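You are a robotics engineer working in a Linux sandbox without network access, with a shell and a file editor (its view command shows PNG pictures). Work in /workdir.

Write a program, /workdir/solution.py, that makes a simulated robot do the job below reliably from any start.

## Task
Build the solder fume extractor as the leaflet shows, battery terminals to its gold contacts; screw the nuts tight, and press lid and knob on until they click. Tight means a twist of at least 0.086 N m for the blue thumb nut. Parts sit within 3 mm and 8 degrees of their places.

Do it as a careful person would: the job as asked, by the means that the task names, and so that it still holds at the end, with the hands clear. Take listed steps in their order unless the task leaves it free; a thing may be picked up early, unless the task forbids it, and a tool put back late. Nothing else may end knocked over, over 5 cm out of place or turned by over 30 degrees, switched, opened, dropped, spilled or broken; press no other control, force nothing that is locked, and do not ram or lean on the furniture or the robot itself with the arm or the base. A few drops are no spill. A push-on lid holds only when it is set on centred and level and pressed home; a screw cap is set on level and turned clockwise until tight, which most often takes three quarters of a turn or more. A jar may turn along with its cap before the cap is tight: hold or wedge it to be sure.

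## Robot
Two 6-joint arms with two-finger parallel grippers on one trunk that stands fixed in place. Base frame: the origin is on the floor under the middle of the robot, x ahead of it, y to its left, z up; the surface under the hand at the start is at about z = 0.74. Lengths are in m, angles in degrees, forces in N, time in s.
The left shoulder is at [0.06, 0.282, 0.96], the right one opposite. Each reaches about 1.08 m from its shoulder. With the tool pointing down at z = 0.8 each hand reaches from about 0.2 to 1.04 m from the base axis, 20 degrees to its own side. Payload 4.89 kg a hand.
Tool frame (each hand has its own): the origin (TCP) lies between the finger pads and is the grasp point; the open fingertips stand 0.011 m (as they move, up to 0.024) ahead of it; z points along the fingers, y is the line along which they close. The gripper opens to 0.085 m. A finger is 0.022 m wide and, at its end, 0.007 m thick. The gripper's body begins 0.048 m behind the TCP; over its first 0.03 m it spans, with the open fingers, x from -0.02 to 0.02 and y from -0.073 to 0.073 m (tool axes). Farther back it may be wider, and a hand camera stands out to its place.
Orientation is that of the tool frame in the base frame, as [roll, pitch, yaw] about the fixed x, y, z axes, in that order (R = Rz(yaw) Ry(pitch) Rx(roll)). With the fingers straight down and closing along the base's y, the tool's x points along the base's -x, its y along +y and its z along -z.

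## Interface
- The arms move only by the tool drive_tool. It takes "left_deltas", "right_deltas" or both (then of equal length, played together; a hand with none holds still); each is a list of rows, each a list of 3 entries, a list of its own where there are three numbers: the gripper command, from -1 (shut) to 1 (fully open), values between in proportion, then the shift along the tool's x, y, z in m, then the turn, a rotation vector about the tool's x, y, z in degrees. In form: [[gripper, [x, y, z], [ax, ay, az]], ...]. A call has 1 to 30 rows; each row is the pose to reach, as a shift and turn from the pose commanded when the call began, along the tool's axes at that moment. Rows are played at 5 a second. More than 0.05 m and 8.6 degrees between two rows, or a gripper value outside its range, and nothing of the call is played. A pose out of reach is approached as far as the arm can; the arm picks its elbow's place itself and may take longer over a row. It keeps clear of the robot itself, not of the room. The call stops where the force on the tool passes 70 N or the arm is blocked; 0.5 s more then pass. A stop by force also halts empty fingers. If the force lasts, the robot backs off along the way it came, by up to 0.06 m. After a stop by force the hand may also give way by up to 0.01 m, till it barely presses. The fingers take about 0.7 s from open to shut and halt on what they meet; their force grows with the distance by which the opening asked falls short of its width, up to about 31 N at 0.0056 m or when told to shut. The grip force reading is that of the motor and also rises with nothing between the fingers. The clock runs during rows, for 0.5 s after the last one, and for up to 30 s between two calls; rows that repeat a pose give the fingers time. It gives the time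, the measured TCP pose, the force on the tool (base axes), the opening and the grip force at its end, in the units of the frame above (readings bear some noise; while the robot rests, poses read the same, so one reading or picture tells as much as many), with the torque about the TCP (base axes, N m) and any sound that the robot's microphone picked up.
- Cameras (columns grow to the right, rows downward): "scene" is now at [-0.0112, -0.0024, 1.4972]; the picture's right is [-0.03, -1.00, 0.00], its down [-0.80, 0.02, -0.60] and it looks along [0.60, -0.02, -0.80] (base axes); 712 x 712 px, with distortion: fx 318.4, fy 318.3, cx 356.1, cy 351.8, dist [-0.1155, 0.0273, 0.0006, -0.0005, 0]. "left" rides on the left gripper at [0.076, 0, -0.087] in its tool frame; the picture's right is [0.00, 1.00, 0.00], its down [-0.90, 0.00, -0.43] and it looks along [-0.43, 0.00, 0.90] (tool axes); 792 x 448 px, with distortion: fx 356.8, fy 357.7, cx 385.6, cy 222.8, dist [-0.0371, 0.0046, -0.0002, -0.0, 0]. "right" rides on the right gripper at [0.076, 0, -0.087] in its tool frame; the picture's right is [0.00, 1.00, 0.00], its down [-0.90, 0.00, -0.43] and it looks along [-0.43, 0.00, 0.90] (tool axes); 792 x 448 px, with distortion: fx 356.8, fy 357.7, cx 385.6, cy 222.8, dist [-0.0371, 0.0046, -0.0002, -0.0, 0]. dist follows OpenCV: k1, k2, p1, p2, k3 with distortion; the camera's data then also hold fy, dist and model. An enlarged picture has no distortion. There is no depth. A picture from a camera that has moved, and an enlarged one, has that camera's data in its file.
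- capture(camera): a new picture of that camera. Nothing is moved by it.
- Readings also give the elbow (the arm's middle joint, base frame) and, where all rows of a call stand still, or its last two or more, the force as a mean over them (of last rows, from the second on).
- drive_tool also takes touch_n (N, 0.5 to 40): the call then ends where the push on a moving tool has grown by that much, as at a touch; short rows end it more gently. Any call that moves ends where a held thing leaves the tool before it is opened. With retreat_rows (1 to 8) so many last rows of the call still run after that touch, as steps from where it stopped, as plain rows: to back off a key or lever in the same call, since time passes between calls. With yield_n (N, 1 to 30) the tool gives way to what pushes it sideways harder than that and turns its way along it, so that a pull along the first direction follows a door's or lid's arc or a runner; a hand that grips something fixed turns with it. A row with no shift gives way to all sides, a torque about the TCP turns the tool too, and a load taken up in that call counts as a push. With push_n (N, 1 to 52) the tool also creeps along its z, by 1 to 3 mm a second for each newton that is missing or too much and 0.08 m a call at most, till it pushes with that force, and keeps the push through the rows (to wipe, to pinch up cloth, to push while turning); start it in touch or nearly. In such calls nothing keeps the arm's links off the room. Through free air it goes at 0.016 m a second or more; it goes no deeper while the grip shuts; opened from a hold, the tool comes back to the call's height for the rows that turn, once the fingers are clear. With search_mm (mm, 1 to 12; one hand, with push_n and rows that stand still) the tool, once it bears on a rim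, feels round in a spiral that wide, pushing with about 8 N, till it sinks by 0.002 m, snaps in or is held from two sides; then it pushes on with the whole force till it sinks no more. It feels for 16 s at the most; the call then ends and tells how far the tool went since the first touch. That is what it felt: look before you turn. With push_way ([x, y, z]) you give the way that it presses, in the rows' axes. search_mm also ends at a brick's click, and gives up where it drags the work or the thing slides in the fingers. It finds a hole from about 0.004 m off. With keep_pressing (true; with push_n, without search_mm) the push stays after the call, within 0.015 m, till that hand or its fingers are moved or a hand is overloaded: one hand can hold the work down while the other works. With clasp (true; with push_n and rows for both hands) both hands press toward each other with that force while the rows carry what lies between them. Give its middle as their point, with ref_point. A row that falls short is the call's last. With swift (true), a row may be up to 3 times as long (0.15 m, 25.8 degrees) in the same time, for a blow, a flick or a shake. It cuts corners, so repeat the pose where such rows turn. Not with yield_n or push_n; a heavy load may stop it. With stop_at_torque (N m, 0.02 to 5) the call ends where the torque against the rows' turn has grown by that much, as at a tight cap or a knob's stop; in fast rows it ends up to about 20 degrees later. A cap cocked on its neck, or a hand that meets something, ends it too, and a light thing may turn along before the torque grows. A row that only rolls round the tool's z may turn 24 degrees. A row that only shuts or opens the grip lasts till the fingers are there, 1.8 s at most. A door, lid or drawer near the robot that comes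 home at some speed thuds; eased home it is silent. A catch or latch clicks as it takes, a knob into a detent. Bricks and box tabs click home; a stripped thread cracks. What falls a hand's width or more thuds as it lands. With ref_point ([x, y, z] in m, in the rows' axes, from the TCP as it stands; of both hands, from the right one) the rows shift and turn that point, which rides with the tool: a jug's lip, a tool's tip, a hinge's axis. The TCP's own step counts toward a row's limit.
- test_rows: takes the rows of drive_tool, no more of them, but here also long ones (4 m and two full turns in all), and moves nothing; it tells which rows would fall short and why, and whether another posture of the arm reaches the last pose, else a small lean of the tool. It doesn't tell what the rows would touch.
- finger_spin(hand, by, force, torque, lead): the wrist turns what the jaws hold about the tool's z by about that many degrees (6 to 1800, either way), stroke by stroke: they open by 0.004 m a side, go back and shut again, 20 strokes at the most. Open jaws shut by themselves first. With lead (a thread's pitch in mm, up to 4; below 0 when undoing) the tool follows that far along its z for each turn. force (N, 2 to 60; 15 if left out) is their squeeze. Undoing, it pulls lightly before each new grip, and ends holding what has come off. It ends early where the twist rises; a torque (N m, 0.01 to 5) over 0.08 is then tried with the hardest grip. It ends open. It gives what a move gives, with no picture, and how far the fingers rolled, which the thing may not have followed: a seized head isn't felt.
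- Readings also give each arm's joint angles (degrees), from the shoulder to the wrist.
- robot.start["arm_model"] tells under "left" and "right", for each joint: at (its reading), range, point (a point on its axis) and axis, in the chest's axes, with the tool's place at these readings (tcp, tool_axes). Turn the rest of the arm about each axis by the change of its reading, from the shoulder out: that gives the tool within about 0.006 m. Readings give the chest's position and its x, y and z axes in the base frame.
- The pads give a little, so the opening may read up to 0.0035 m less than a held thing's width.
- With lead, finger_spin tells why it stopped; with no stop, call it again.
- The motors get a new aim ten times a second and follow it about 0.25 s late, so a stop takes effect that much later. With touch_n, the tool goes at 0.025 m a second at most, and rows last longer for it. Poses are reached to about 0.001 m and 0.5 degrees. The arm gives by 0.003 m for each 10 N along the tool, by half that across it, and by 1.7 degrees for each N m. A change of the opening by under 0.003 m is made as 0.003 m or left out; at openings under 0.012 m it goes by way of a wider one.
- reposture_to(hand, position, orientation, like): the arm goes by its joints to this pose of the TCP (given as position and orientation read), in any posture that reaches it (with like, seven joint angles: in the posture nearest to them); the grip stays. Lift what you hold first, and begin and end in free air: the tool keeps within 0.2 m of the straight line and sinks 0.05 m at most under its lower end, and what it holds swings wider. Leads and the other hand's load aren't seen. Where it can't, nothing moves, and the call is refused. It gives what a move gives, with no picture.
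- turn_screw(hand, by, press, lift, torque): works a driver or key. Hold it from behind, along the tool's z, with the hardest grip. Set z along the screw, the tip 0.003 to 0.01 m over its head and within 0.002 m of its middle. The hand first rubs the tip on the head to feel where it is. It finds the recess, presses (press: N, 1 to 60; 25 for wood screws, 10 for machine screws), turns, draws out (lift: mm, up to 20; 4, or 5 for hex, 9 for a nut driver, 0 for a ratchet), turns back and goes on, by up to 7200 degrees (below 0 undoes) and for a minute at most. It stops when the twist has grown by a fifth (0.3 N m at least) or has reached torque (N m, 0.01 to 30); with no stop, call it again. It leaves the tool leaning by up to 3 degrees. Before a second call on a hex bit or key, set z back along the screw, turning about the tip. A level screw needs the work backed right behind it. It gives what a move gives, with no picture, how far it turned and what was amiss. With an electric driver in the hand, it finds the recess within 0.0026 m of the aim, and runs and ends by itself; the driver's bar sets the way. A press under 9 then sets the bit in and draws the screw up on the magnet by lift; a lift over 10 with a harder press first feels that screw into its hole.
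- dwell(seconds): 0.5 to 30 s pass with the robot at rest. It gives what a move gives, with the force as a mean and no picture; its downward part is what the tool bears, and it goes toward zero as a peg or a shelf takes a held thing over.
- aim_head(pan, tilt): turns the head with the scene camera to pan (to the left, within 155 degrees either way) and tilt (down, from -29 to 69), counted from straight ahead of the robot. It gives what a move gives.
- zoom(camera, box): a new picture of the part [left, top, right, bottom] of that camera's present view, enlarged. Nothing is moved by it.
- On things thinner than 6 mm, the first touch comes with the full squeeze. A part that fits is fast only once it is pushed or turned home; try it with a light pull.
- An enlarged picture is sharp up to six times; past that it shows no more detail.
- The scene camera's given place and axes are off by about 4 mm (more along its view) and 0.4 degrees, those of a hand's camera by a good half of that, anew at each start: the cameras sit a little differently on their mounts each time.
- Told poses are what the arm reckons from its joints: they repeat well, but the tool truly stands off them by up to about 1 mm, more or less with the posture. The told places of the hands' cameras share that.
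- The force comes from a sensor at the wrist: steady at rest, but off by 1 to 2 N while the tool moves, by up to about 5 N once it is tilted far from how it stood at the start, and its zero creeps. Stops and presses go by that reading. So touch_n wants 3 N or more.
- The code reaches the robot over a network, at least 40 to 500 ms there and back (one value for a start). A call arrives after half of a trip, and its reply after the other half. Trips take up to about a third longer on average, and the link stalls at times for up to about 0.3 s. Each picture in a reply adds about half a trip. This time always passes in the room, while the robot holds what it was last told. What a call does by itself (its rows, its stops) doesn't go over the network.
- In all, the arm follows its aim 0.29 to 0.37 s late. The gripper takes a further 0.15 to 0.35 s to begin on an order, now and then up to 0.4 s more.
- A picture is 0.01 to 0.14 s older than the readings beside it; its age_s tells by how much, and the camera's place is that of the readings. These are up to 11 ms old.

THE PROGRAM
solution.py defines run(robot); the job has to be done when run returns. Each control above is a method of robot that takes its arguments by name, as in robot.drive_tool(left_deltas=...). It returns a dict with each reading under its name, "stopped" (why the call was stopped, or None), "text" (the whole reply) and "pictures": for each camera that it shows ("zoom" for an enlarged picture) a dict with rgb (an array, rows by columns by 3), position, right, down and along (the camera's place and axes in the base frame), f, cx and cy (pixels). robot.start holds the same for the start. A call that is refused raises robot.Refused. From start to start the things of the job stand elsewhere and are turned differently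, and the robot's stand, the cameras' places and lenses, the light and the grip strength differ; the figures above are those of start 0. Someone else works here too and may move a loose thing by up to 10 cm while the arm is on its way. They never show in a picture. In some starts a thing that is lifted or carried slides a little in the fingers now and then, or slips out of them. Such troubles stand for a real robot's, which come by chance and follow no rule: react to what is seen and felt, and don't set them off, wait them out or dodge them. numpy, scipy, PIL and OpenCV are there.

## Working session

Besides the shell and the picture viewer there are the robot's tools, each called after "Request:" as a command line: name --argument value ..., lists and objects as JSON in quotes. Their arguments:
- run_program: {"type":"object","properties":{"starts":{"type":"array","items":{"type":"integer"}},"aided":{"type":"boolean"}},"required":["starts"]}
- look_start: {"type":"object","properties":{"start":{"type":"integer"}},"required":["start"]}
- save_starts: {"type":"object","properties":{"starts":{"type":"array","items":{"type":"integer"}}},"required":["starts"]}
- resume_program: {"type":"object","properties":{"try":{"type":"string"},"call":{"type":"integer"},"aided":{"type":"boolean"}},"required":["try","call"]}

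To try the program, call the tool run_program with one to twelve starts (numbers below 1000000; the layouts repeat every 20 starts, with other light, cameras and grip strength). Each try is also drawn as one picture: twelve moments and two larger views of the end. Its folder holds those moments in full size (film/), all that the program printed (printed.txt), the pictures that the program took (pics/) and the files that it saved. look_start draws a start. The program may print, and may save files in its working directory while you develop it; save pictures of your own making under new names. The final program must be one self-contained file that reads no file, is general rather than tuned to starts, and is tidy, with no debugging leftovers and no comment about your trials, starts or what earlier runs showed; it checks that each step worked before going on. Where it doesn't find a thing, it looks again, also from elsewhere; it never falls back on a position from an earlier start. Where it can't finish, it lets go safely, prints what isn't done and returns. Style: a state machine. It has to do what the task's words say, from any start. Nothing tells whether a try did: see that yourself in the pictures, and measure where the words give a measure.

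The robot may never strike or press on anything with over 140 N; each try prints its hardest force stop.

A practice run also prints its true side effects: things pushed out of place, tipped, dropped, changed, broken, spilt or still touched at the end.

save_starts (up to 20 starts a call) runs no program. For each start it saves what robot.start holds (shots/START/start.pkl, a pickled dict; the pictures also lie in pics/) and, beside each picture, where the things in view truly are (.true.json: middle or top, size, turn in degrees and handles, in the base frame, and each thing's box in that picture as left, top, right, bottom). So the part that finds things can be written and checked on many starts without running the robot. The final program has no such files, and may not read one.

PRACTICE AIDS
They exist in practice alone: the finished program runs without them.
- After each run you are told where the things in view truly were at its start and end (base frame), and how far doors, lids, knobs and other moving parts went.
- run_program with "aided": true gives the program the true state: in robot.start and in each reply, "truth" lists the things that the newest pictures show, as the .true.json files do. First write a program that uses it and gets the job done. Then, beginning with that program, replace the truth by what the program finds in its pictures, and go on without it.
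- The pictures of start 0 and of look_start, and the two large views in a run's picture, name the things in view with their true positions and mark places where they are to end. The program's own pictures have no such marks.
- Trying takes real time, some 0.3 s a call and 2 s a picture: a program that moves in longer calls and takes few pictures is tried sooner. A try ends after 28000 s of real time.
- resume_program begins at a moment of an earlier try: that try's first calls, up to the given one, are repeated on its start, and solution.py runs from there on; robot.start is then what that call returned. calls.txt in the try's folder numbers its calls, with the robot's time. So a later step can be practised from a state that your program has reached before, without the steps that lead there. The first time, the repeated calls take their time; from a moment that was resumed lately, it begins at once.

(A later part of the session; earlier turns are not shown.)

```bash
cd /workdir/dev; cat src/b_view.py
```

```text
# ----------------------------------------------------------------- vision

# Ranges of hue (degrees), saturation, and brightness relative to the picture's median.
COLOURS = {
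    "black": ((0, 360), (0, 0.5), (0, 0.66)),
    "grey": ((0, 360), (0, 0.33), (0.55, 1.7)),
    "white": ((0, 360), (0, 0.28), (1.22, 99)),
    "orange": ((12, 38), (0.5, 1), (0, 99)),
    "yellow": ((36, 70), (0.3, 1), (0.9, 99)),
    "green": ((110, 170), (0.22, 1), (0, 99)),
    "blue": ((205, 232), (0.52, 1), (0, 99)),
}


class View:
    """An enlarged picture, the camera's pose, and the things that may be in the way."""

    def __init__(self, picture, mount_error=None, blockers=()):
        axes = np.column_stack([picture["right"], picture["down"], picture["along"]])
        self.told = pose(picture["position"], Rotation.from_matrix(axes).as_matrix())
        self.camera = self.told if mount_error is None else self.told @ mount_error
        self.focal = float(picture["f"])
        self.centre = np.array([picture["cx"], picture["cy"]], float)
        self.rgb = np.asarray(picture["rgb"])[..., :3]
        self.size = np.array(self.rgb.shape[1::-1])
        self.tones = cv2.GaussianBlur(self.rgb.astype(np.float32), (0, 0), 1.0) + 25
        self.blockers = list(blockers)
        self._fields, self._paints = {}, {}

    def project(self, points):
        local = apply(inverse(self.camera), points)
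        return self.focal * local[..., :2] / np.maximum(local[..., 2:], 0.01) + self.centre

    def scale(self, point):
        """Pixels per metre at a point."""
        return self.focal / max(apply(inverse(self.camera), point)[2], 0.01)

    def deeper(self, place, rise):
        """A pose moved along the line of sight till it is so many mm higher."""
        sight = place[:3, 3] - self.camera[:3, 3]
        return shifted(place, sight / sight[2] * rise * MM)

    def inside(self, pixels, border=0):
        return ((pixels >= border) & (pixels <= self.size - 1 - border)).all(-1)

    def pick(self, image, pixels):
        spot = np.clip(np.rint(pixels), 0, self.size - 1).astype(np.int32)
        return image[spot[..., 1], spot[..., 0]]

    def blocked(self, points):
        hidden = np.zeros(len(points), bool)
        for shape, place in self.blockers:
            back = inverse(place)
            hidden |= shape.hides(apply(back, points), apply(back, self.camera[:3, 3]), 0.8 * MM)
        return hidden

    def edges(self, shape, place):
        """The points of a shape's edges that show here, and their tangents."""
        eye = apply(inverse(place), self.camera[:3, 3])
        local, tangents = shape.edges(eye)
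        points = apply(place, local)
        shown = self.inside(self.project(points), 3) & ~shape.hides(local, eye, -0.4 * MM)
        shown &= ~self.blocked(points)
        return points[shown], tangents[shown] @ place[:3, :3].T

    def normals(self, points, tangents):
        along = unit(self.project(points + MM * tangents) - self.project(points))
        return along[..., ::-1] * [-1, 1]

    def field(self, blur):
        """Edge strength and direction (as a doubled angle), spread over so many pixels."""
        blur = round(max(blur, 0.5) * 2) / 2
        if blur not in self._fields:
            across = cv2.Sobel(np.log(self.tones), cv2.CV_32F, 1, 0) / 8
            down = cv2.Sobel(np.log(self.tones), cv2.CV_32F, 0, 1) / 8
            power = (across ** 2 + down ** 2).sum(2) + 0.03 ** 2
            doubled = np.dstack([(across ** 2 - down ** 2).sum(2), 2 * (across * down).sum(2)])
            spread = cv2.GaussianBlur(doubled / power[..., None], (0, 0), blur)
            self._fields[blur] = spread * np.hypot(1.0, blur / 1.8)
        return self._fields[blur]

    def paint(self, colour):
        """Where the picture has this colour, as ones among zeros."""
        if colour not in self._paints:
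            hue, saturation, value = cv2.split(cv2.cvtColor((self.tones - 25) / 255, cv2.COLOR_RGB2HSV))
            mask = np.ones(hue.shape, np.float32)
            for channel, (low, high) in zip((hue, saturation, value / np.median(value)), COLOURS[colour]):
                mask *= (channel >= low) & (channel <= high)
            self._paints[colour] = mask
        return self._paints[colour]

    def offsets(self, pixels, normals, reach):
        """How far along each normal the best edge lies, in pixels, and how strong it is."""
        steps = np.arange(-np.ceil(reach) - 2, np.ceil(reach) + 2.1, 0.5)
        beside = normals[:, ::-1] * [-1, 1]
        spots = (pixels[:, None, None] + steps[:, None, None] * normals[:, None, None]
                 + np.array([-2.0, 0.0, 2.0])[:, None] * beside[:, None, None])
        profile = np.stack([map_coordinates(self.tones[..., c], [spots[..., 1], spots[..., 0]],
                                            order=1, mode="nearest").mean(2) for c in range(3)], -1)
        profile /= profile.mean(1, keepdims=True)
        slope = np.linalg.norm(profile[:, 3:] - profile[:, :-3], axis=2) / 1.5
        places = (steps[3:] + steps[:-3]) / 2
        peak = (slope[:, 1:-1] >= slope[:, :-2]) & (slope[:, 1:-1] >= slope[:, 2:])
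        merit = peak * np.sqrt(slope[:, 1:-1]) * np.exp(-(places[1:-1] / reach) ** 2)
        rows, best = np.arange(len(pixels)), merit.argmax(1) + 1
        left, top, right = slope[rows, best - 1], slope[rows, best], slope[rows, best + 1]
        fine = np.clip(0.5 * (left - right) / np.minimum(left - 2 * top + right, -1e-9), -1, 1)
        return places[best] + 0.5 * fine, top * (merit.max(1) > 0)


def edge_equations(view, shape, place, reach):
    """Linear equations that draw a shape's edges on to those of a picture.

    Gives the derivatives by the shape's pose, the misses in metres, their
    weights, and the share of the edges that already fit.
    """
    points, tangents = view.edges(shape, place)
    if len(points) < 8:
        return np.zeros((0, 6)), np.zeros(0), np.zeros(0), 0.0
    normals = view.normals(points, tangents)
    scale = view.scale(points.mean(0))
    reach = max(reach * scale, 2.0)
    misses, strength = view.offsets(view.project(points), normals, reach)
    local = apply(inverse(view.camera), points)
    slope = np.column_stack([normals, -(normals * local[:, :2]).sum(1) / local[:, 2]])
    slope = (slope * view.focal / local[:, 2:] / scale) @ view.camera[:3, :3].T
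    rows = np.hstack([slope, np.cross(points - place[:3, 3], slope)])
    weights = strength ** 2 / (strength ** 2 + 0.03 ** 2) / (1 + (misses / (0.4 * reach)) ** 2) ** 2
    fitting = (strength > 0.012) & (np.abs(misses) < max(0.35 * MM * scale, 1.2))
    return rows, misses / scale, weights, float(fitting.mean())


def nudged(frame, step):
    """A pose after a small shift and turn (radians) in base axes."""
    return pose(frame[:3, 3] + step[:3], turn(np.degrees(step[3:])) @ frame[:3, :3])


def refine(views, shape, place, freedom, reach=1.5 * MM):
    """Fits a pose to the edges in the views; gives it and the share of edges that fit.

    freedom holds how far the pose may well be off: x, y, z in mm and turns in degrees.
    """
    spread = np.array([*np.multiply(freedom[:3], MM), *np.radians(freedom[3:])]) + 1e-9
    moved, share = np.zeros(6), 0.0
    for fraction in (1, 1, 0.7, 0.5, 0.35, 0.35, 0.3):
        normal, target, shares = np.diag(spread ** -2.0), -moved / spread ** 2, []
        for view in views:
            rows, misses, weights, fitting = edge_equations(
                view, shape, place, max(reach * fraction, 0.45 * MM))
            weights = weights * 60 / max(len(weights), 60) / (0.15 * MM) ** 2
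            normal += rows.T @ (rows * weights[:, None])
            target += rows.T @ (misses * weights)
            shares.append(fitting)
        step = np.linalg.solve(normal, target)
        place, moved, share = nudged(place, step), moved + step, float(np.mean(shares))
    return place, share


def edge_scores(view, points, tangents, shifts, tolerance):
    """How well the edge points lie on edges of the picture after each of the shifts."""
    field = view.field(tolerance * view.scale(points.mean(0) + shifts.mean(0)))
    normals = view.normals(points + shifts.mean(0), tangents)
    doubled = np.column_stack([normals[:, 0] ** 2 - normals[:, 1] ** 2, 2 * normals.prod(1)])
    scores = []
    for block in np.array_split(shifts, len(shifts) // 2000 + 1):
        pixels = view.project(block[:, None] + points)
        scores.append(((view.pick(field, pixels) * doubled).sum(2) * view.inside(pixels)).mean(1))
    return np.concatenate(scores)


def grid(step, *reaches):
    """Shifts along x, y and z, a step apart, out to the reaches."""
    axes = [np.arange(-int(r / step), int(r / step) + 1) * step for r in reaches]
    return np.stack(np.meshgrid(*axes, indexing="ij"), -1).reshape(-1, 3)


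def ranked(view, shape, place, shifts, turns, tolerance, count, apart):
    """The few best of a pose's shifted and turned copies, as (score, pose).

    Turns are rotation vectors. Copies that look less than `apart` (m) from a better one are left out.
    """
    scores = np.full((len(turns), len(shifts)), -1.0)
    for k, vector in enumerate(turns):
        points, tangents = view.edges(shape, turned(place, vector, shape.middle()))
        if len(points) >= 8:
            few = slice(None, None, len(points) // 150 + 1)
            scores[k] = edge_scores(view, points[few], tangents[few], shifts, tolerance)
    spots = view.project(place[:3, 3] + shifts) / view.scale(place[:3, 3])
    best = []
    while not best or (len(best) < count and scores.max() > 0):
        k, j = np.unravel_index(scores.argmax(), scores.shape)
        best.append((scores[k, j], shifted(turned(place, turns[k], shape.middle()), shifts[j])))
        alike = np.abs(wrap(np.linalg.norm(turns - turns[k], axis=1))) < 25
        scores[np.ix_(alike, np.linalg.norm(spots - spots[j], axis=1) < apart)] = -1.0
    return best


def best_of(fits):
    return max(fits, key=lambda fit: fit[1])


def locate(view, shape, guess, reach, swing, freedom):
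    """Finds a thing within a reach (m) and a swing (degrees) of a guess; gives pose and fit."""
    step = max(reach / 14, 0.5 * MM, 0.8 / view.scale(guess[:3, 3]))
    turns = grid(np.degrees(1.5 * step / shape.extent()), 0, 0, swing)
    starts = ranked(view, shape, guess, grid(step, reach, reach, 0), turns, step, 3, 1.6 * step)
    return best_of(refine([view], shape, start, freedom, max(1.5 * step, 1.2 * MM)) for _, start in starts)


def likeness(view, shape, colour, place):
    """From 0 to 1: how far a thing at this pose is in sight, has its colours, and ends there."""
    eye = apply(inverse(place), view.camera[:3, 3])

    def in_sight(local):
        points = apply(place, local[~shape.hides(local, eye, -0.4 * MM)])
        return points, view.inside(view.project(points)) & ~view.blocked(points)

    def painted(local, paint):
        points, seen = in_sight(local)
        return view.pick(view.paint(paint), view.project(points[seen])).mean() if seen.sum() > 4 else None

    points, seen = in_sight(shape.edges(eye)[0])
    fill = painted(shape.skin(), colour)
    if fill is None or seen.sum() < 8:
        return 0.0
    hull = cv2.convexHull(view.project(points[seen]).astype(np.float32))[:, 0]
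    halo = np.linspace(hull, np.roll(hull, 1, axis=0), 5, endpoint=False).reshape(-1, 2)
    halo += unit(halo - hull.mean(0)) * 4 * MM * view.scale(place[:3, 3])
    spill = view.pick(view.paint(colour), halo).mean() - {"grey": 1.0, "black": 0.6}.get(colour, 0.05)
    patches = [painted(local, paint) for paint, local in shape.patches]
    return float(min(1, seen.mean() / 0.8) * min(1, fill / 0.42) * np.clip(1 - 1.5 * spill, 0, 1)
                 * min([1.0] + [0.4 + share for share in patches if share is not None]))


def search(view, part, centres, cell, count):
    """The likeliest poses of a part in square cells of the table, as (merit, pose), best first."""
    shape, hits = part.shape, []
    step = max(2.2 * MM, shape.extent() / 18)
    turns = grid(np.degrees(2 * step / shape.extent()), 0, 0, part.symmetry / 2)
    radius, height = 0.9 * shape.cores[0][2:4].min(), 0.8 * shape.cores[0][6]
    ring = np.array([[radius * np.cos(a), radius * np.sin(a), height] for a in np.arange(12) * np.pi / 6])
    for centre in centres:
        spots = centre + grid(step, cell / 2, cell / 2, 0)
        spots = spots[view.inside(view.project(spots), 10) & ~view.blocked(spots + UP * height)]
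        spots = spots[view.pick(view.paint(part.colour), view.project(spots[:, None] + ring)).mean(1) > 0.4]
        if len(spots):
            middle = spots.mean(0)
            for score, place in ranked(view, shape, pose(middle), spots - middle, turns, step, 5, 14 * MM):
                hits.append((score * likeness(view, shape, part.colour, place), place))
    finds = []
    swing = 4 if part.symmetry else 0
    for _, start in sorted(hits, key=lambda hit: -hit[0])[:count + 4]:
        place, share = locate(view, shape, start, 1.2 * step, swing, (3, 3, 1, 0, 0, swing))
        finds.append((share * likeness(view, shape, part.colour, place), place))
    return sorted(finds, key=lambda find: -find[0])


def find_leaflet(views):
    """The pose of the standing leaflet's front foot, from its broad white margins; or None."""
    spots = grid(2.5 * MM, 0.2, 0.6, 0) + [0.82, -0.05, TABLE]
    white = np.zeros(len(spots), bool)
    for view in views:
        pixels = view.project(spots)
        white |= view.inside(pixels) & (view.pick(view.paint("white"), pixels) > 0)
    spots = spots.reshape(len(np.unique(spots[:, 0])), -1, 3)
    paper = cv2.morphologyEx(white.reshape(spots.shape[:2]).astype(np.uint8), cv2.MORPH_OPEN, np.ones((1, 25)))
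    foot = np.array([spots[column.argmax(), k] for k, column in enumerate(paper.T) if column.any()])
    if len(foot) < 60:
        return None
    foot = foot[np.abs(foot[:, 0] - np.median(foot[:, 0])) < 0.03]
    slope, offset = siegelslopes(foot[:, 0], foot[:, 1])
    middle = (foot[:, 1].min() + foot[:, 1].max()) / 2
    return level([offset + slope * middle, middle, TABLE], -np.degrees(np.arctan(slope)))


def calibrate(sightings):
    """How a camera sits on its mount, from where it saw one resting thing from several sides.

    A sighting is a view and the thing's pose as fitted freely in that view alone.
    Gives the camera's pose relative to the told one, and the largest miss left, in m.
    """
    marks = MM * np.array([[x, y, z] for x in (-70, -15, 70) for y in (-35, 35) for z in (22, 60)])
    pixels = [view.project(apply(place, marks)) for view, place in sightings]
    first = sightings[0][1]

    def mount(guess):
        return pose(guess[:3] * MM, turn(guess[3:6]))

    def misses(guess):
        place = level([*(first[:2, 3] + guess[6:8] * MM), TABLE], yaw_of(first) + guess[8])
        out = []
        for (view, _), seen in zip(sightings, pixels):
            local = apply(inverse(view.told @ mount(guess)) @ place, marks)
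            out.append((local[:, :2] - (seen - view.centre) / view.focal * local[:, 2:]).ravel() / MM)
        return np.concatenate(out + [0.2 * guess[:6] / [3, 3, 3, 0.3, 0.3, 0.3]])

    best = least_squares(misses, np.zeros(9), loss="soft_l1", f_scale=0.2)
    return mount(best.x), float(np.abs(best.fun[:-6]).max()) * MM
```

```bash
cd /workdir/dev; cat src/c_parts.py src/d_hand.py
```

```text
# ---------------------------------------------------------------- the kit

# The base's frame lies on the table under its middle, with x toward the knob
# and y toward the gold contacts. A part's frame lies under its middle. All in mm.
DECK, STUD_TOP = 22.0, 94.0
STACK_X, BAY_X, SHAFT_X = -42.0, 30.0, 70.0
CORNERS = [(-25, -25), (25, 25), (-25, 25), (25, -25)]


def base_shape():
    shape = Shape(2.0)
    shape.body(87.85, 45.8, 9.75, [(0, 0), (0, 20.4), (0.2, 21.2), (0.8, 21.8), (1.6, DECK)], foot=False)
    shape.posts.clear()
    shape.core(87.85, 45.8, 9.75, 0, 20.4)
    for k, half in enumerate((9, 15.5, 18, 19, 18, 15.5, 9)):
        for y in (6 * k - 19.24, 6 * k - 16.76):
            shape.line((STACK_X - half, y), (STACK_X + half, y), DECK)
    shape.body(15.75, 26.85, 0, [(0, DECK), (0, 29.8)], at=(BAY_X, 0), foot=False)
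    shape.spacing = 0.8
    for x, y in CORNERS:
        at = (STACK_X + x, y)
        shape.round(2.05, [(0, 85), (0, 92.7), (1.09, STUD_TOP)], at=at, foot=False)
        shape.disc(0.96, STUD_TOP, at).core(2.05, 2.05, 2.05, DECK, 92.7, at)
    at = (SHAFT_X, 0)
    shape.round(2.88, [(0, 28), (0, 34.8), (0.88, 35.8)], at=at, foot=False)
    shape.disc(2.0, 35.8, at).core(2.88, 2.88, 2.88, DECK, 34.8, at)
    hexagon = [(SHAFT_X + 6.05 * np.sin(a), 6.05 * np.cos(a)) for a in np.arange(7) * np.pi / 3]
    for start, end in zip(hexagon, hexagon[1:]):
        shape.line(start, end, 24.05)
    return shape


def frame_shape(height, opening):
    """The square frame with four holes that duct, fan and guard share."""
    shape = Shape(0.8)
    for at in CORNERS:
        shape.disc(2.57, height, at).disc(2.57, 0, at)
    shape.spacing = 1.5
    shape.body(29.87, 29.87, 5.2, [(0, 0.2), (0, height - 0.25), (0.25, height)])
    return shape.core(29.87, 29.87, 5.2, 0, height - 0.25).disc(opening, 0)


def duct_shape():
    return frame_shape(32, 25.57).disc(25.57, 32)


def fan_shape():
    shape = frame_shape(25, 28.23).disc(28.23, 25).disc(10.47, 24.4).disc(12.4, 0)
    for side in (-1.38, 1.38):
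        for a, b in ((13, 25), (-25, -13)):
            shape.line((a, side), (b, side), 25).line((side, a), (side, b), 25)
    return shape.patch("yellow", 5, 5, 25).patch("black", 5, 5, 0)


def guard_shape():
    shape = frame_shape(2.9, 19.87).round(21.97, [(0, 2.9), (0, 13)], foot=False).core(22, 22, 22, 2.9, 13)
    for radius in (19.87, 16.03, 14.07, 10.45, 8.49):
        shape.disc(radius, 13)
    return shape


def drum_shape(radius, profile, spacing, **options):
    shape = Shape(spacing).round(radius, profile, **options)
    radius -= profile[1][0] / 2
    return shape.core(radius, radius, radius, profile[0][1], profile[1][1])


def carbon_shape():
    return drum_shape(23, [(0, 0), (0, 16)], 1.5).disc(21.55, 16).disc(20.3, 13.9)


def dust_shape():
    return drum_shape(23.05, [(0, 2.9), (0, 14.1), (0.9, 15)], 1.5).round(20.2, [(0, 0), (0, 2.9)])


def nut_shape():
    shape = drum_shape(8.85, [(0, 8.3), (0, 19.2), (1.0, 20.4)], 0.8, bevels=True).disc(2.31, 20.4)
    return shape.round(4.5, [(0, 0), (0, 8.3)]).disc(2.2, 0).patch("yellow", 2.6, 2.6, 1.5)


def knob_shape():
    return drum_shape(10, [(0, 0), (0.52, 15.4), (1.57, 17.3)], 0.8).disc(8.43, 17.3).disc(4.05, 0)


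def box_shape(half_x, half_y, radius, height, bevel, at=(0, 0)):
    shape = Shape(1.3).body(half_x, half_y, radius, [(0, 0), (0, height - bevel), (bevel, height)], at=at)
    return shape.core(half_x, half_y, radius, 0, height - bevel, at)


def battery_shape():
    shape = box_shape(12.92, 22.53, 1, 17.3, 1.0, (0, -1.5))
    shape.mark(11.05, 4.82, 0, 17.3, (0, 12.75)).patch("white", 7, 2, 17.3, (0, 12.75))
    return shape.patch("green", 7, 2, 0, (0, 12.75)).patch("green", 7, 2, 0, (0, -15.75))


def lid_shape():
    return box_shape(18.19, 29.36, 0, 21, 0.25).mark(16.2, 27.4, 0, 0)


def leaflet_shape():
    """The room that the leaflet takes up behind its front foot, in steps."""
    shape = Shape()
    for k in range(6):
        shape.core(96 - 16 * k, 210, 0, 44 * k, 44 * k + 44, (96, 0))
    return shape


@dataclass(eq=False)
class Part:
    name: str
    shape: Shape
    colour: str
    height: float       # mm
    width: float        # mm between the fingers, along the part's y
    symmetry: float     # degrees after which it looks the same; 0 if it is round
    tips: float = 0     # mm from its underside up to the fingertips that hold it
    entry: float = 0    # mm: the height at which it meets its guide on the base
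    lanes: float = 90   # degrees between the hand's headings that fit on the base

    def corners(self, place, margin):
        """The corners of a box round it, with a margin in mm."""
        half = self.shape.cores[0][2:4] / MM + margin
        return around(place, *half, -margin / 2, self.height + margin / 2)


@dataclass(eq=False)
class Step:
    part: Part
    seat: tuple         # mm, in the base's frame
    fixing: str = "lay"
    proud: float = 0    # mm by which it rests above its seat until it is screwed or pressed home

    def seat_on(self, base):
        return base @ pose(np.multiply(self.seat, MM))


CARBON = Part("carbon filter", carbon_shape(), "black", 16, 46, 0, tips=6, entry=26)
DUST = Part("dust filter", dust_shape(), "white", 15, 46, 0, tips=5, entry=38)
DUCT = Part("fan duct", duct_shape(), "orange", 32, 60, 90, tips=14, entry=STUD_TOP)
FAN = Part("fan", fan_shape(), "black", 25, 60, 90, tips=9, entry=STUD_TOP)
GUARD = Part("finger guard", guard_shape(), "orange", 13, 44, 90, tips=4.5, entry=STUD_TOP)
NUT = Part("thumb nut", nut_shape(), "blue", 20.4, 17.7, 0, tips=12, entry=STUD_TOP)
BATTERY = Part("battery", battery_shape(), "green", 17.3, 48, 360, tips=9.5, entry=30, lanes=360)
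LID = Part("battery lid", lid_shape(), "orange", 21, 58.6, 180, tips=9.5, entry=30, lanes=180)
KNOB = Part("speed knob", knob_shape(), "grey", 17.3, 19.2, 0, tips=6, entry=35.8, lanes=180)
STEPS = [
    Step(CARBON, (STACK_X, 0, DECK)),
    Step(DUST, (STACK_X, 0, 35)),
    Step(DUCT, (STACK_X, 0, DECK)),
    Step(FAN, (STACK_X, 0, 54)),
    Step(GUARD, (STACK_X, 0, 79.3)),
    *[Step(NUT, (STACK_X + x, y, 82.2), "screw", proud=3.6) for x, y in CORNERS],
    Step(BATTERY, (BAY_X, 0, DECK)),
    Step(LID, (BAY_X, 0, DECK), "press", proud=2),
    Step(KNOB, (SHAFT_X, 0, 26), "press", proud=9),
]
PRESS = (14, 21, 28, 38)    # N: the pushes that are tried for a click
PITCH = 0.7                 # mm
NUT_TORQUE = 0.13           # N m: safely above the 0.086 that counts as tight
LEAST_TURN = 1080           # degrees: a nut that stops sooner has jammed


# -------------------------------------------------------------- the hands

FULL_OPENING = 0.0852
TRAVEL_HEIGHT = 0.91
WRIST_RANGE = 170       # degrees to either side of the arm's plane


class Trouble(Exception):
    """A step didn't work out as planned."""


def finger_reach(opening):
    """How far the fingertips stand ahead of the TCP; they swing forward as they close."""
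    return 0.0572 * np.sqrt(1 - (opening / 0.1143 - 0.103) ** 2) - 0.0328


def finger_shape(opening):
    """The two fingers with their links, in the tool's frame."""
    inner, tip = opening / 2 / MM, finger_reach(opening) / MM
    shape = Shape()
    for side in (-1, 1):
        shape.core(11, 4.5, 0, tip - 38, tip, (0, side * (inner + 4)))
        shape.core(14, 12, 0, tip - 45, tip - 18, (0, side * (inner + 15)))
        shape.core(20, 23, 0, -70, tip - 37, (0, side * (inner + 23)))
    return shape


def hand_points(opening):
    """Points round the fingers, the gripper's body and the camera, in the tool's frame."""
    shape = finger_shape(opening).core(45, 45, 40, -200, -78).core(22, 25, 0, -120, -68, (76, 0))
    rings = [(outline(half_x, half_y, radius, 6)[0] + (x, y), z)
             for x, y, half_x, half_y, radius, *heights in np.array(shape.cores) / MM for z in heights]
    return MM * np.vstack([np.column_stack([ring, np.full(len(ring), z)]) for ring, z in rings])


def zoom(robot, camera, pixels, lens):
    """Enlarges the smallest part of a camera's view that holds these pixels."""
    size = np.array(lens["rgb"].shape[1::-1])
    low, high = np.clip(pixels.min(0), 0, size), np.clip(pixels.max(0), 0, size)
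    half = size * np.clip(((high - low) / size).max(), 1 / 6, 1) / 2
    middle = np.clip((low + high) / 2, half, size - half)
    box = [int(round(v)) for v in (*(middle - half), *(middle + half))]
    return robot.zoom(camera=camera, box=box)["pictures"]["zoom"]


class Hand:
    """One arm with its gripper and camera, driven by poses in the base frame."""

    def __init__(self, robot, side):
        self.robot, self.side = robot, side
        self.sign = 1 if side == "left" else -1
        self.grip = 1.0
        self.mount_error = None
        self.sounds = []
        self.read(robot.dwell(seconds=0.5))
        self.lens = robot.capture(camera=side)["pictures"][side]
        self.mount = inverse(self.pose) @ View(self.lens).told

    def read(self, reply):
        """Takes in a reply's readings. Gives why the call was stopped, or None."""
        axes = Rotation.from_euler("xyz", reply[f"{self.side}_orientation"], degrees=True)
        self.pose = pose(reply[f"{self.side}_position"], axes.as_matrix())
        self.opening = reply[f"{self.side}_opening"]
        self.sounds += [line for line in reply["text"].splitlines() if line.startswith("heard")]
        return reply["stopped"]

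    def heard(self, *words):
        return any(word in sound for sound in self.sounds for word in words)

    def heading(self, position):
        """Which way the arm's plane points when the tool hangs at this position."""
        ahead, aside = position[0] - 0.06, position[1] - self.sign * 0.42
        return np.degrees(np.arctan2(aside, ahead) + self.sign * np.arcsin(0.1335 / np.hypot(ahead, aside)))

    def wrist_angle(self, tool):
        return wrap(yaw_of(tool) - self.heading(tool[:3, 3]))

    def play(self, path, **options):
        """Drives through a list of poses. Gives why it was stopped, or None."""
        for first in range(0, len(path), 30):
            steps = [inverse(self.pose) @ goal for goal in path[first:first + 30]]
            rows = [[self.grip, step[:3, 3].tolist(), turn_of(step[:3, :3]).tolist()] for step in steps]
            stopped = self.read(self.robot.drive_tool(**{f"{self.side}_deltas": rows}, **options))
            if stopped:
                return stopped
        return None

    def line(self, start, goal, stride):
        """Poses along a straight line; the wrist turns the way that its joint allows."""
        yaws = [self.heading(p[:3, 3]) + self.wrist_angle(p) for p in (start, goal)]
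        leans = [turn_of(downward(0, yaw)[:3, :3].T @ p[:3, :3]) for yaw, p in zip(yaws, (start, goal))]
        swing = abs(yaws[1] - yaws[0]) + np.linalg.norm(leans[1] - leans[0])
        count = int(max(np.linalg.norm(goal[:3, 3] - start[:3, 3]) / stride, swing / 8.0)) + 1
        path = []
        for share in np.arange(1, count + 1) / count:
            step = downward(start[:3, 3] + share * (goal[:3, 3] - start[:3, 3]),
                            yaws[0] + share * (yaws[1] - yaws[0]))
            path.append(step @ pose(axes=turn(leans[0] + share * (leans[1] - leans[0]))))
        return path

    def move(self, *goals, stride=0.03):
        """Goes through free air from goal to goal."""
        for route in (goals, goals[-1:]):
            path, start = [], self.pose
            for goal in route:
                path += self.line(start, goal, stride)
                start = goal
            stopped = self.play(path + path[-1:])
            if stopped:
                raise Trouble(f"the {self.side} hand was stopped: {stopped}")
            if np.linalg.norm(self.pose[:3, 3] - start[:3, 3]) < 3 * MM:
                return
        raise Trouble(f"the {self.side} hand doesn't get there")

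    def above(self, tool, height=TRAVEL_HEIGHT):
        return shifted(tool, UP * max(height - tool[2, 3], 0))

    def travel(self, goal):
        """Goes up, across above everything on the table, and down to the goal."""
        corners = [self.above(p) for p in (self.pose, goal) if p[2, 3] < TRAVEL_HEIGHT - MM]
        self.move(*corners, goal)

    def settle(self, goal, tolerance):
        """Corrects the last fractions of a millimetre, which the joints' friction leaves."""
        for _ in range(5):
            shift = goal[:3, 3] - self.pose[:3, 3]
            swing = turn_of(goal[:3, :3] @ self.pose[:3, :3].T)
            if np.linalg.norm(shift[:2]) < tolerance and abs(swing[2]) < 0.4:
                return
            self.play([nudged(self.pose, 0.65 * np.array([*shift, *np.radians(swing)]))])

    def feel(self, goal, stride):
        """Goes toward a pose till it touches something. Gives whether it did."""
        return self.play(self.line(self.pose, goal, stride), touch_n=4) is not None

    def push(self, force, rows, **options):
        """Presses along the tool for so many rows; the push lasts after the call."""
        self.play([self.pose] * rows, push_n=force, **options)

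    def relax(self):
        self.push(2, 8)

    def set_opening(self, opening):
        """Sets what the fingers are told from the next move on."""
        self.grip = float(np.clip(2 * opening / FULL_OPENING - 1, -1, 1))

    def work_fingers(self, opening):
        self.set_opening(opening)
        self.play([self.pose] * 3)

    def holds(self, width):
        """Whether the fingers, told to shut further, are halted at about this width."""
        told = (self.grip + 1) / 2 * FULL_OPENING
        return abs(self.opening - width) < 4 * MM and self.opening > told + 4 * MM

    def look(self, points, blockers=()):
        """An enlarged picture that takes in these points."""
        local = apply(inverse(self.pose @ self.mount), points)
        pixels = self.lens["f"] * local[:, :2] / np.maximum(local[:, 2:], 0.02)
        picture = zoom(self.robot, self.side, pixels + [self.lens["cx"], self.lens["cy"]], self.lens)
        view = View(picture, self.mount_error, blockers)
        self.pose = view.told @ inverse(self.mount)
        view.blockers.append((finger_shape(self.opening), self.pose))
        return view

    def viewpoint(self, target, yaw, distance, angle=25):
        """The pose from which the camera sees a target at this distance and angle off the vertical."""
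        axes = downward(0, yaw)[:3, :3]
        ray = np.array([-np.sin(np.radians(angle)), 0, np.cos(np.radians(angle))])
        return pose(target - axes @ (self.mount[:3, 3] + distance * ray), axes)

    def park(self):
        """Gets out of the way of the other hand and of the head camera."""
        goal = downward([0.48, self.sign * 0.46, 1.02], 0)
        if gap(self.pose, goal) > 0.01:
            self.travel(goal)
```

```bash
cd /workdir/dev; cat src/e_job.py
```

```text
# ---------------------------------------------------------------- the job

TRAY_FLOOR = TABLE + 4 * MM
LIKELY = 0.5            # the merit from which a find is worth a closer look
SURE = 0.72             # the share of fitting edges from which a close look is trusted
FAIR = 0.62             # the same for a thing that is expected right there
PATIENCE = 8            # setbacks that one step may have


class Job:
    """The state machine. Each state is a method that returns the next one."""

    def __init__(self, robot):
        self.robot = robot
        self.hands = [Hand(robot, "left"), Hand(robot, "right")]
        self.hand = self.hands[0]
        self.todo = list(STEPS)
        self.assembly = Part("base", base_shape(), "black", DECK, 92, 360)
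        self.rigid = base_shape()   # the same, with the edges of the parts that are fixed on it
        self.base = None            # the base's pose
        self.base_lost = True       # whether that pose has to be found anew
        self.leaflet = []           # its shape and pose, once it is found
        self.loose = []             # (part, pose) of the parts that lie about
        self.at = None              # the pose in which the present part last rested
        self.held = None            # its pose in the tool's frame while it is held
        self.goal = None            # the tool's pose for the grasp
        self.twist = 0.0            # how the part is to be turned on its seat
        self.begin_step()

    def begin_step(self):
        self.placed = False         # whether the part has been let go on its seat
        self.home = False           # whether it has clicked or become tight
        self.setbacks = 0
        self.misses = 0             # tries in a row at which it didn't go on
        self.fixings = 0            # tries at screwing or pressing it home
        self.rolled = 0.0           # degrees by which it has been screwed on
        self.failed_grasps = []
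        self.mirages = []           # places where a closer look showed no such part

    @property
    def step(self):
        return self.todo[0]

    @property
    def part(self):
        return self.step.part

    def run(self):
        state = self.survey
        while state:
            try:
                state = state()
            except (Trouble, self.robot.Refused) as trouble:
                print(f"{self.part.name}: {trouble}" if self.todo else trouble)
                self.setbacks += 1
                if self.setbacks > PATIENCE + 3:
                    break
                state = self.recover if self.todo and self.setbacks <= PATIENCE else self.finish
        print("Not done: " + ", ".join(step.part.name for step in self.todo) if self.todo
              else "The fume extractor is built.")

    # ---- finding things

    def survey(self):
        """Finds the base and the loose parts with the head camera."""
        for hand in sorted(self.hands, key=lambda hand: hand is not self.hand):
            hand.park()
        self.robot.aim_head(pan=0, tilt=50)
        lens = self.robot.capture(camera="scene")["pictures"]["scene"]
        strips = [level([0.62, y, TABLE]) for y in (0.31, 0.07, -0.17, -0.41)]
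        views = [View(zoom(self.robot, "scene", View(lens).project(around(strip, 240, 200, 0, 20)), lens))
                 for strip in strips]
        foot = find_leaflet(views)
        self.leaflet = [] if foot is None else [(leaflet_shape(), foot)]
        cells = [[x, y, 0] for x in (-0.18, -0.06, 0.06, 0.18) for y in (-0.06, 0.06)]
        self.loose = []
        self.take_stock([(view, apply(strip, cells)) for view, strip in zip(views, strips)])
        return self.resume() or self.scout

    def scout(self):
        """Looks from close by, with the hand cameras, for what the head camera missed."""
        near = np.array([0.6, 0, TABLE]) if self.base is None else self.base[:3, 3]
        for x, y, yaw in [(0, 0, 0), (0, 0.24, 0), (0, -0.24, 0), (-0.15, 0.12, 0), (-0.15, -0.12, 0),
                          (0.04, 0.1, 80), (0.04, -0.1, -80), (0, 0.42, 0), (0, -0.42, 0)]:
            target = near + [x, y, 0]
            if self.held is None:
                self.use(self.hands[0 if target[1] > 0 else 1]).set_opening(FULL_OPENING)
            goal = self.hand.viewpoint(target, yaw, 0.33)
            if self.hand.sign * target[1] > -0.2 and self.clearance(goal, FULL_OPENING) > 0.01:
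                self.hand.travel(goal)
                view = self.hand.look(around(level(target), 180, 180, 0, 20), self.load())
                self.take_stock([(view, target + grid(0.12, 0.13, 0.13, 0))])
                if self.resume():
                    return self.resume()
        self.mirages = []
        raise Trouble("the base isn't in sight" if self.base_lost else "it isn't in sight")

    def take_stock(self, sights):
        """Adds what is still missing to the things known. A sight is a view and the cells it shows."""
        if self.base_lost:
            finds = []
            for view, cells in sights:
                view.blockers += self.leaflet
                finds += search(view, self.assembly, cells, 0.12, 1)
            merit, place = max(finds, key=lambda find: find[0], default=(0, None))
            if merit < LIKELY:
                return
            self.base, self.base_lost = level([*place[:2, 3], TABLE], yaw_of(place)), False
        wanted = Counter(step.part for step in self.todo[self.held is not None or self.placed:])
        wanted.subtract(part for part, _ in self.loose)
        finds = []
        for view, cells in sights:
            view.blockers += [(self.assembly.shape, self.base), *self.leaflet]
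            for part, count in (+wanted).items():
                finds += [(merit, part, place) for merit, place
                          in search(view, part, cells + UP * (TRAY_FLOOR - TABLE), 0.12, count)]
        for merit, part, place in sorted(finds, key=lambda find: -find[0]):
            if merit > LIKELY and wanted[part] > 0 and self.vacant(part, place):
                self.loose.append((part, place))
                wanted[part] -= 1

    def vacant(self, part, place):
        """Whether a find lies neither on another known part nor where one was seen in error."""
        return (all(gap(place, at) > 0.3 * (part.width + other.width) * MM for other, at in self.loose)
                and all(gap(place, at) > 0.015 for at in self.mirages))

    def resume(self):
        """The state to go on with if all that it needs has been found."""
        if self.base_lost:
            return None
        if self.held is not None:
            return self.carry
        if self.placed:
            return self.verify
        return self.approach if any(part is self.part for part, _ in self.loose) else None

    def use(self, hand):
        """Makes this hand the working one."""
        if hand is not self.hand:
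            self.hand.park()
        self.hand = hand
        return hand

    def load(self):
        """The present part, in the fingers or on its seat, as a thing in the camera's way."""
        if self.held is not None:
            return [(self.part.shape, self.hand.pose @ self.held)]
        return [(self.part.shape, self.step.seat_on(self.base))] if self.placed else []

    def see_base(self, reach=5 * MM, close_view=None):
        """Measures the base from where the hand is."""
        view = self.hand.look(around(self.base, 95, 55, DECK, 70), self.load())
        guess = level([*self.base[:2, 3], TABLE], yaw_of(self.base))
        place, share = locate(view, self.rigid, guess, reach, 4, (4, 4, 0.5, 0, 0, 3))
        self.base_lost = share < FAIR
        if self.base_lost:
            raise Trouble("the base isn't where it was")
        views = [view] if close_view is None else [view, close_view]
        self.base, _ = refine(views, self.rigid, place, (0.5, 0.5, 0.3, 0, 0, 0.3), 0.8 * MM)

    def calibrate(self):
        """Learns how the hand's camera sits on its mount, from five looks at the base."""
        hand, sightings, freedom = self.hand, [], (5, 5, 5, 0.5, 0.5, 3)
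        hand.set_opening(FULL_OPENING)
        for yaw, distance, aside in ((0, 0.29, 0.07), (75, 0.27, 0), (-75, 0.27, 0), (0, 0.29, -0.07),
                                     (0, 0.24, 0)):
            hand.travel(hand.viewpoint(self.base[:3, 3] + [0, aside, 0.04], yaw, distance))
            view = hand.look(around(self.base, 105, 62, DECK, 50))
            place, share = best_of(locate(view, self.rigid, view.deeper(self.base, rise), 0.02, 4, freedom)
                                   for rise in (0, -4, 4))
            self.base_lost = share < FAIR
            if self.base_lost:
                raise Trouble("the base isn't where it was")
            sightings.append((view, place))
            self.base = level([*place[:2, 3], TABLE], yaw_of(place))
        mount_error, miss = calibrate(sightings)
        if miss > 2.5 * MM:
            raise Trouble("the looks at the base disagree")
        hand.mount_error = mount_error
        return self.approach

    # ---- planning

    def clearance(self, tool, opening, with_base=True):
        """How near the hand comes to the things about it at this pose."""
        things = [(part.shape, place) for part, place in self.loose if place is not self.at] + self.leaflet
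        if with_base and self.base is not None:
            things.append((self.assembly.shape, self.base))
        points = apply(tool, hand_points(opening))
        return min([1.0] + [shape.distance(apply(inverse(place), points)).min() for shape, place in things])

    def awkwardness(self, hand, tool, clearance):
        """A cost: least with the camera on the robot's side and with room about the hand."""
        if abs(hand.wrist_angle(tool)) > WRIST_RANGE or hand.sign * tool[1, 3] < -0.28:
            return 1000.0
        return abs(yaw_of(tool)) / 90 + max(0.0, 5 * MM - clearance) / MM

    def placement(self, hand, held):
        """The cost of the best way to turn the part on its seat, and that turn in degrees."""
        part, options = self.part, []
        first = 0 if part.symmetry else -yaw_of(inverse(held))
        for yaw in first + np.arange(0, 360, part.lanes):
            tool = self.step.seat_on(self.base) @ level(0, yaw) @ inverse(held)
            room = self.clearance(tool, (part.width + 8) * MM, with_base=False)
            options.append((self.awkwardness(hand, tool, room), yaw))
        return min(options)

    def grasp_pose(self, yaw):
        part = self.part
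        spot = apply(self.at, UP * part.tips * MM) + UP * finger_reach(part.width * MM)
        return downward(spot, yaw)

    def choose_grasp(self):
        """The hand, its heading and the fingers' opening that suit both picking and placing."""
        part, options = self.part, []
        yaws = np.arange(-180, 180, 15)
        if part.symmetry:
            yaws = yaw_of(self.at) + np.arange(0, 360, min(part.symmetry, 180))
        for hand, yaw in product(self.hands, yaws):
            tool = self.grasp_pose(yaw)
            cost = self.placement(hand, inverse(tool) @ self.at)[0]
            cost += 3 * (hand.sign * (self.at[1, 3] - self.base[1, 3]) < 0) - (hand is self.hand)
            cost += 6 * sum(abs(wrap(yaw - failed, 180)) < 25 for failed in self.failed_grasps)
            for slack, thrift in ((14, 0), (7, 1)):
                opening = (part.width + slack) * MM
                extra = self.awkwardness(hand, tool, self.clearance(tool, opening))
                options.append((cost + extra + thrift, hand, yaw, opening))
        return min(options, key=lambda option: option[0])[1:]

    # ---- fetching a part

    def approach(self):
        """Goes over the part and looks round for it: it may have been moved meanwhile."""
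        part = self.part
        self.at = min((place for kind, place in self.loose if kind is part), key=lambda place: place[0, 3])
        hand = self.use(self.choose_grasp()[0])
        if hand.mount_error is None:
            return self.calibrate
        hand.set_opening(FULL_OPENING)
        hand.travel(hand.viewpoint(self.at[:3, 3], 0, 0.28))
        view = hand.look(around(level(self.at[:3, 3]), 125, 125, 0, 10),
                         [(self.assembly.shape, self.base), *self.leaflet])
        guess = self.forget()
        for cells, size in ((guess[None, :3, 3], 0.04), (guess[:3, 3] + grid(0.09, 0.1, 0.1, 0), 0.09)):
            for merit, place in search(view, part, cells, size, 1):
                if merit > LIKELY and self.vacant(part, place):
                    self.at = place
                    self.loose.append((part, place))
                    return self.measure
        self.mirages.append(guess)
        raise Trouble("it isn't where it was")

    def forget(self):
        """Strikes the part that is being fetched from the loose ones. Gives where it was."""
        self.loose = [(part, place) for part, place in self.loose if place is not self.at]
        return self.at

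    def measure(self):
        """Measures the part from right above the grasp."""
        part = self.part
        hand, yaw, opening = self.choose_grasp()
        if self.use(hand).mount_error is None:
            return self.calibrate
        hand.set_opening(opening)
        hand.travel(shifted(self.grasp_pose(yaw), UP * 0.045))
        view = hand.look(part.corners(self.at, 14), [(self.assembly.shape, self.base)])
        swing = 4 if part.symmetry else 0
        place, share = best_of(locate(view, part.shape, view.deeper(self.at, rise), 4 * MM, swing,
                                      (3, 3, 3, 0, 0, swing)) for rise in (0, -4, 4))
        guess = self.forget()
        if share < SURE:
            self.mirages.append(guess)
            raise Trouble("a close look doesn't show it")
        self.at = place
        self.loose.append((part, place))
        self.goal = self.grasp_pose(yaw + (wrap(yaw_of(place) - yaw, 90) if part.symmetry else 0))
        return self.grasp

    def grasp(self):
        hand, part, goal = self.hand, self.part, self.goal
        hand.move(shifted(goal, UP * (part.height - part.tips + 8) * MM))
        self.failed_grasps.append(yaw_of(goal))
        if hand.feel(goal, 3 * MM) and hand.pose[2, 3] > goal[2, 3] + 3 * MM:
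            raise Trouble("a finger met something on the way down")
        hand.settle(goal, 0.6 * MM)
        hand.work_fingers((part.width - 10) * MM)
        if not hand.holds(part.width * MM):
            raise Trouble("the fingers didn't close on it")
        self.failed_grasps.pop()
        self.held = inverse(hand.pose) @ self.forget()
        self.misses = 0
        hand.move(shifted(hand.pose, UP * 0.03), stride=0.01)
        return self.carry

    def check_hold(self):
        if not self.hand.holds(self.part.width * MM):
            raise Trouble("it has left the fingers")

    def see_held(self):
        """Measures how the part sits in the fingers, where it may have slid. Gives the view."""
        hand, part = self.hand, self.part
        self.check_hold()
        view = hand.look(part.corners(hand.pose @ self.held, 9))
        guess, swing = hand.pose @ self.held, 2 if part.symmetry else 0
        place, share = locate(view, part.shape, guess, 2 * MM, swing, (2, 2, 2, 0.15, 0.15, swing))
        if share < 0.9:
            shifts = grid(1.2 * MM, 0.008, 0.0025, 0.018) @ hand.pose[:3, :3].T
            turns = grid(4, 0, 24, 0) @ hand.pose[:3, :3].T
            for _, start in ranked(view, part.shape, guess, shifts, turns, 1.2 * MM, 6, 2 * MM):
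                other, other_share = refine([view], part.shape, start, (3, 3, 3, 3, 3, swing), 2 * MM)
                if other_share > share + 0.04:
                    place, share = other, other_share
        if share < FAIR:
            raise Trouble("it doesn't sit in the fingers as it should")
        self.held = inverse(hand.pose) @ place
        view.blockers.append((part.shape, place))
        return view

    # ---- putting it on

    def over_seat(self, height):
        """The tool's pose that has the part's underside so many mm above the table, over its seat."""
        spot = MM * np.array([*self.step.seat[:2], height])
        return self.base @ level(spot, self.twist) @ inverse(self.held)

    def height(self):
        """How many mm above the table the held part's underside is."""
        return ((self.hand.pose @ self.held)[2, 3] - self.base[2, 3]) / MM

    def carry(self):
        """Takes the part to a place high over its seat and finds the base from there."""
        hand = self.hand
        self.twist = self.placement(hand, self.held)[1]
        hand.travel(self.over_seat(135))
        self.check_hold()
        self.see_base(reach=0.015)
        return self.align

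    def align(self):
        """Brings the part just over its guide, measuring part and base from the same place."""
        hand, hover = self.hand, self.part.entry + 8
        hand.move(self.over_seat(max(self.height(), hover)))
        for _ in range(4):
            touched = hand.feel(self.over_seat(hover), 5 * MM)
            if touched:
                hand.move(shifted(hand.pose, UP * 0.008))
            self.see_base(close_view=self.see_held())
            if gap(hand.pose, self.over_seat(hover)) < 4 * MM and not touched:
                return self.insert
        raise Trouble("it doesn't keep still over its seat")

    def insert(self):
        """Lowers the part by feel; where it catches on its guide, eases it on."""
        hand, step, entry = self.hand, self.step, self.part.entry
        rest = step.seat[2] + step.proud
        hand.sounds.clear()
        if hand.feel(self.over_seat(entry + 2), 2 * MM):
            return self.retry
        hand.settle(self.over_seat(entry + 2), 0.35 * MM)
        for _ in range(4):
            touched = self.sink(entry - 5, MM) or self.sink(rest + 3, 3 * MM) or self.sink(step.seat[2] - 5, MM)
            self.check_hold()
            caught = self.height()
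            if not touched or caught < rest + 2:
                return self.press if step.fixing == "press" else self.release
            hand.push(8, 4)
            if self.height() > caught - 1.5 and self.misses:
                hand.push(8, 3, search_mm=3)
            hand.relax()
            if self.height() > caught - 1.5:
                break
        return self.retry

    def sink(self, height, stride):
        """Lowers the part to this height, unless it touches before. Gives whether it did."""
        drop = (self.height() - height) * MM
        return drop > 0 and self.hand.feel(shifted(self.hand.pose, -UP * drop), stride)

    def retry(self):
        """Lifts a part that didn't go on, to line it up again."""
        self.misses += 1
        self.hand.move(shifted(self.hand.pose, UP * (self.part.entry + 8 - self.height()) * MM), stride=0.005)
        if self.misses > 3:
            raise Trouble("it doesn't go on")
        return self.align

    def press(self):
        """Pushes the held part home till it clicks."""
        if self.misses:
            self.hand.push(PRESS[0], 3, search_mm=3)
        self.push_home()
        if not self.home:
            self.see_held()
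        return self.release if self.home or self.height() < self.part.entry - 3 else self.retry

    def push_home(self):
        for force in PRESS:
            if not self.hand.heard("snap", "click"):
                self.hand.push(force, 8)
        self.hand.relax()
        self.home = self.hand.heard("snap", "click")

    def release(self):
        hand = self.hand
        hand.work_fingers((self.part.width + 8) * MM)
        self.at, self.held, self.placed = hand.pose @ self.held, None, True
        hand.move(hand.above(hand.pose, max(0.875, hand.pose[2, 3] + 0.03)), stride=0.015)
        return self.verify

    def see_placed(self):
        """Finds the part on its seat, if need be from other sides. Gives whether it is there."""
        hand, part = self.hand, self.part
        swing = 3 if part.symmetry else 0
        for yaw in (None, 0, 70, -70):
            if yaw is not None:
                hand.set_opening(FULL_OPENING)
                hand.travel(hand.viewpoint(self.step.seat_on(self.base)[:3, 3], yaw, 0.21))
            elif gap(hand.pose, self.step.seat_on(self.base)) > 0.02:
                continue
            self.see_base(reach=8 * MM)
            seat = self.step.seat_on(self.base)
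            view = hand.look(part.corners(seat, 12), [(self.assembly.shape, self.base)])
            play = 0.1 if part is NUT else 1
            fits = [locate(view, part.shape, shifted(seat, UP * rise * MM), play * 2 * MM, swing,
                           (play, play, 4, 1, 1, swing)) for rise in (0, 4, 9)]
            self.at, share = best_of(fits)
            if share > FAIR:
                return True
        return False

    def verify(self):
        """Looks whether the part sits as it should, and sends for what is still to be done to it."""
        step, part = self.step, self.part
        if not self.see_placed():
            self.placed = False
            raise Trouble("it isn't on its seat")
        off = inverse(step.seat_on(self.base)) @ self.at
        if step.fixing != "lay" and not self.home:
            self.fixings += 1
            if self.fixings > 4:
                raise Trouble("it doesn't go home")
            return self.screw if step.fixing == "screw" else self.tamp
        if step.fixing == "lay" and (gap(off, pose()) > 3 * MM or off[2, 3] > 4.5 * MM or tilt_of(off) > 6):
            self.placed = False
            self.loose.append((part, self.at))
            raise Trouble("it doesn't sit right")
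        self.assembly.shape.cover(part.shape, step.seat, with_edges=False)
        self.rigid.cover(part.shape, step.seat, with_edges=step.fixing != "lay")
        self.todo.pop(0)
        self.begin_step()
        return (self.resume() or self.survey) if self.todo else self.finish

    def screw(self):
        """Takes the nut on its stud and turns it down till it is tight."""
        hand, opening = self.hand, (NUT.width + 9) * MM
        seat = self.step.seat_on(self.base)
        rise = max(0.0, self.step.proud - PITCH * self.rolled / 360) + NUT.tips + 0.5
        goal = downward(seat[:3, 3] + UP * (rise * MM + finger_reach(NUT.width * MM)), 90)
        hand.set_opening(opening)
        hand.move(shifted(goal, UP * 0.025))
        if hand.feel(goal, 3 * MM):
            raise Trouble("a finger met something on the way down")
        hand.settle(goal, 0.35 * MM)
        for _ in range(3):
            reply = self.robot.finger_spin(hand=hand.side, by=1440, force=15, torque=NUT_TORQUE, lead=PITCH)
            stopped = hand.read(reply)
            self.rolled += reply["fingers rolled"]
            if stopped:
                break
        self.home = "torque" in (stopped or "") and self.rolled > LEAST_TURN
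        hand.work_fingers(opening)
        hand.move(shifted(hand.pose, UP * 0.03), stride=0.015)
        hand.move(downward(hand.pose[:3, 3], 0))
        return self.verify

    def tamp(self):
        """Presses a part that is on, but not home, with the tips of the shut fingers."""
        hand = self.hand
        spot = apply(self.at, UP * self.part.height * MM) + UP * finger_reach(0)
        goal = downward(spot, wrap(yaw_of(self.base), 180))
        hand.set_opening(0)
        hand.travel(shifted(goal, UP * 0.015))
        hand.feel(shifted(goal, -UP * 0.005), MM)
        hand.sounds.clear()
        self.push_home()
        hand.move(hand.above(hand.pose, 0.875), stride=0.015)
        hand.work_fingers(FULL_OPENING)
        return self.verify

    # ---- setbacks and the end

    def recover(self):
        """Backs off after a setback and picks up the work from what is known."""
        hand = self.hand
        if self.held is not None and not hand.holds(self.part.width * MM):
            self.held = None
        if self.held is None:
            hand.work_fingers(hand.opening + 8 * MM)
        hand.move(hand.above(hand.pose), stride=0.015)
        near_by = self.base_lost and self.base is not None and self.setbacks % 2
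        return self.resume() or (self.scout if near_by else self.survey)

    def finish(self):
        """Puts back what is still held and takes the hands away."""
        hand = self.hand
        if self.held is not None:
            goal, self.held = self.at @ inverse(self.held), None
            hand.travel(shifted(goal, UP * 0.03))
            hand.feel(shifted(goal, -UP * 0.01), 2 * MM)
            hand.work_fingers((self.part.width + 10) * MM)
        for hand in sorted(self.hands, key=lambda hand: hand is not self.hand):
            hand.park()
        return None


def run(robot):
    Job(robot).run()
```

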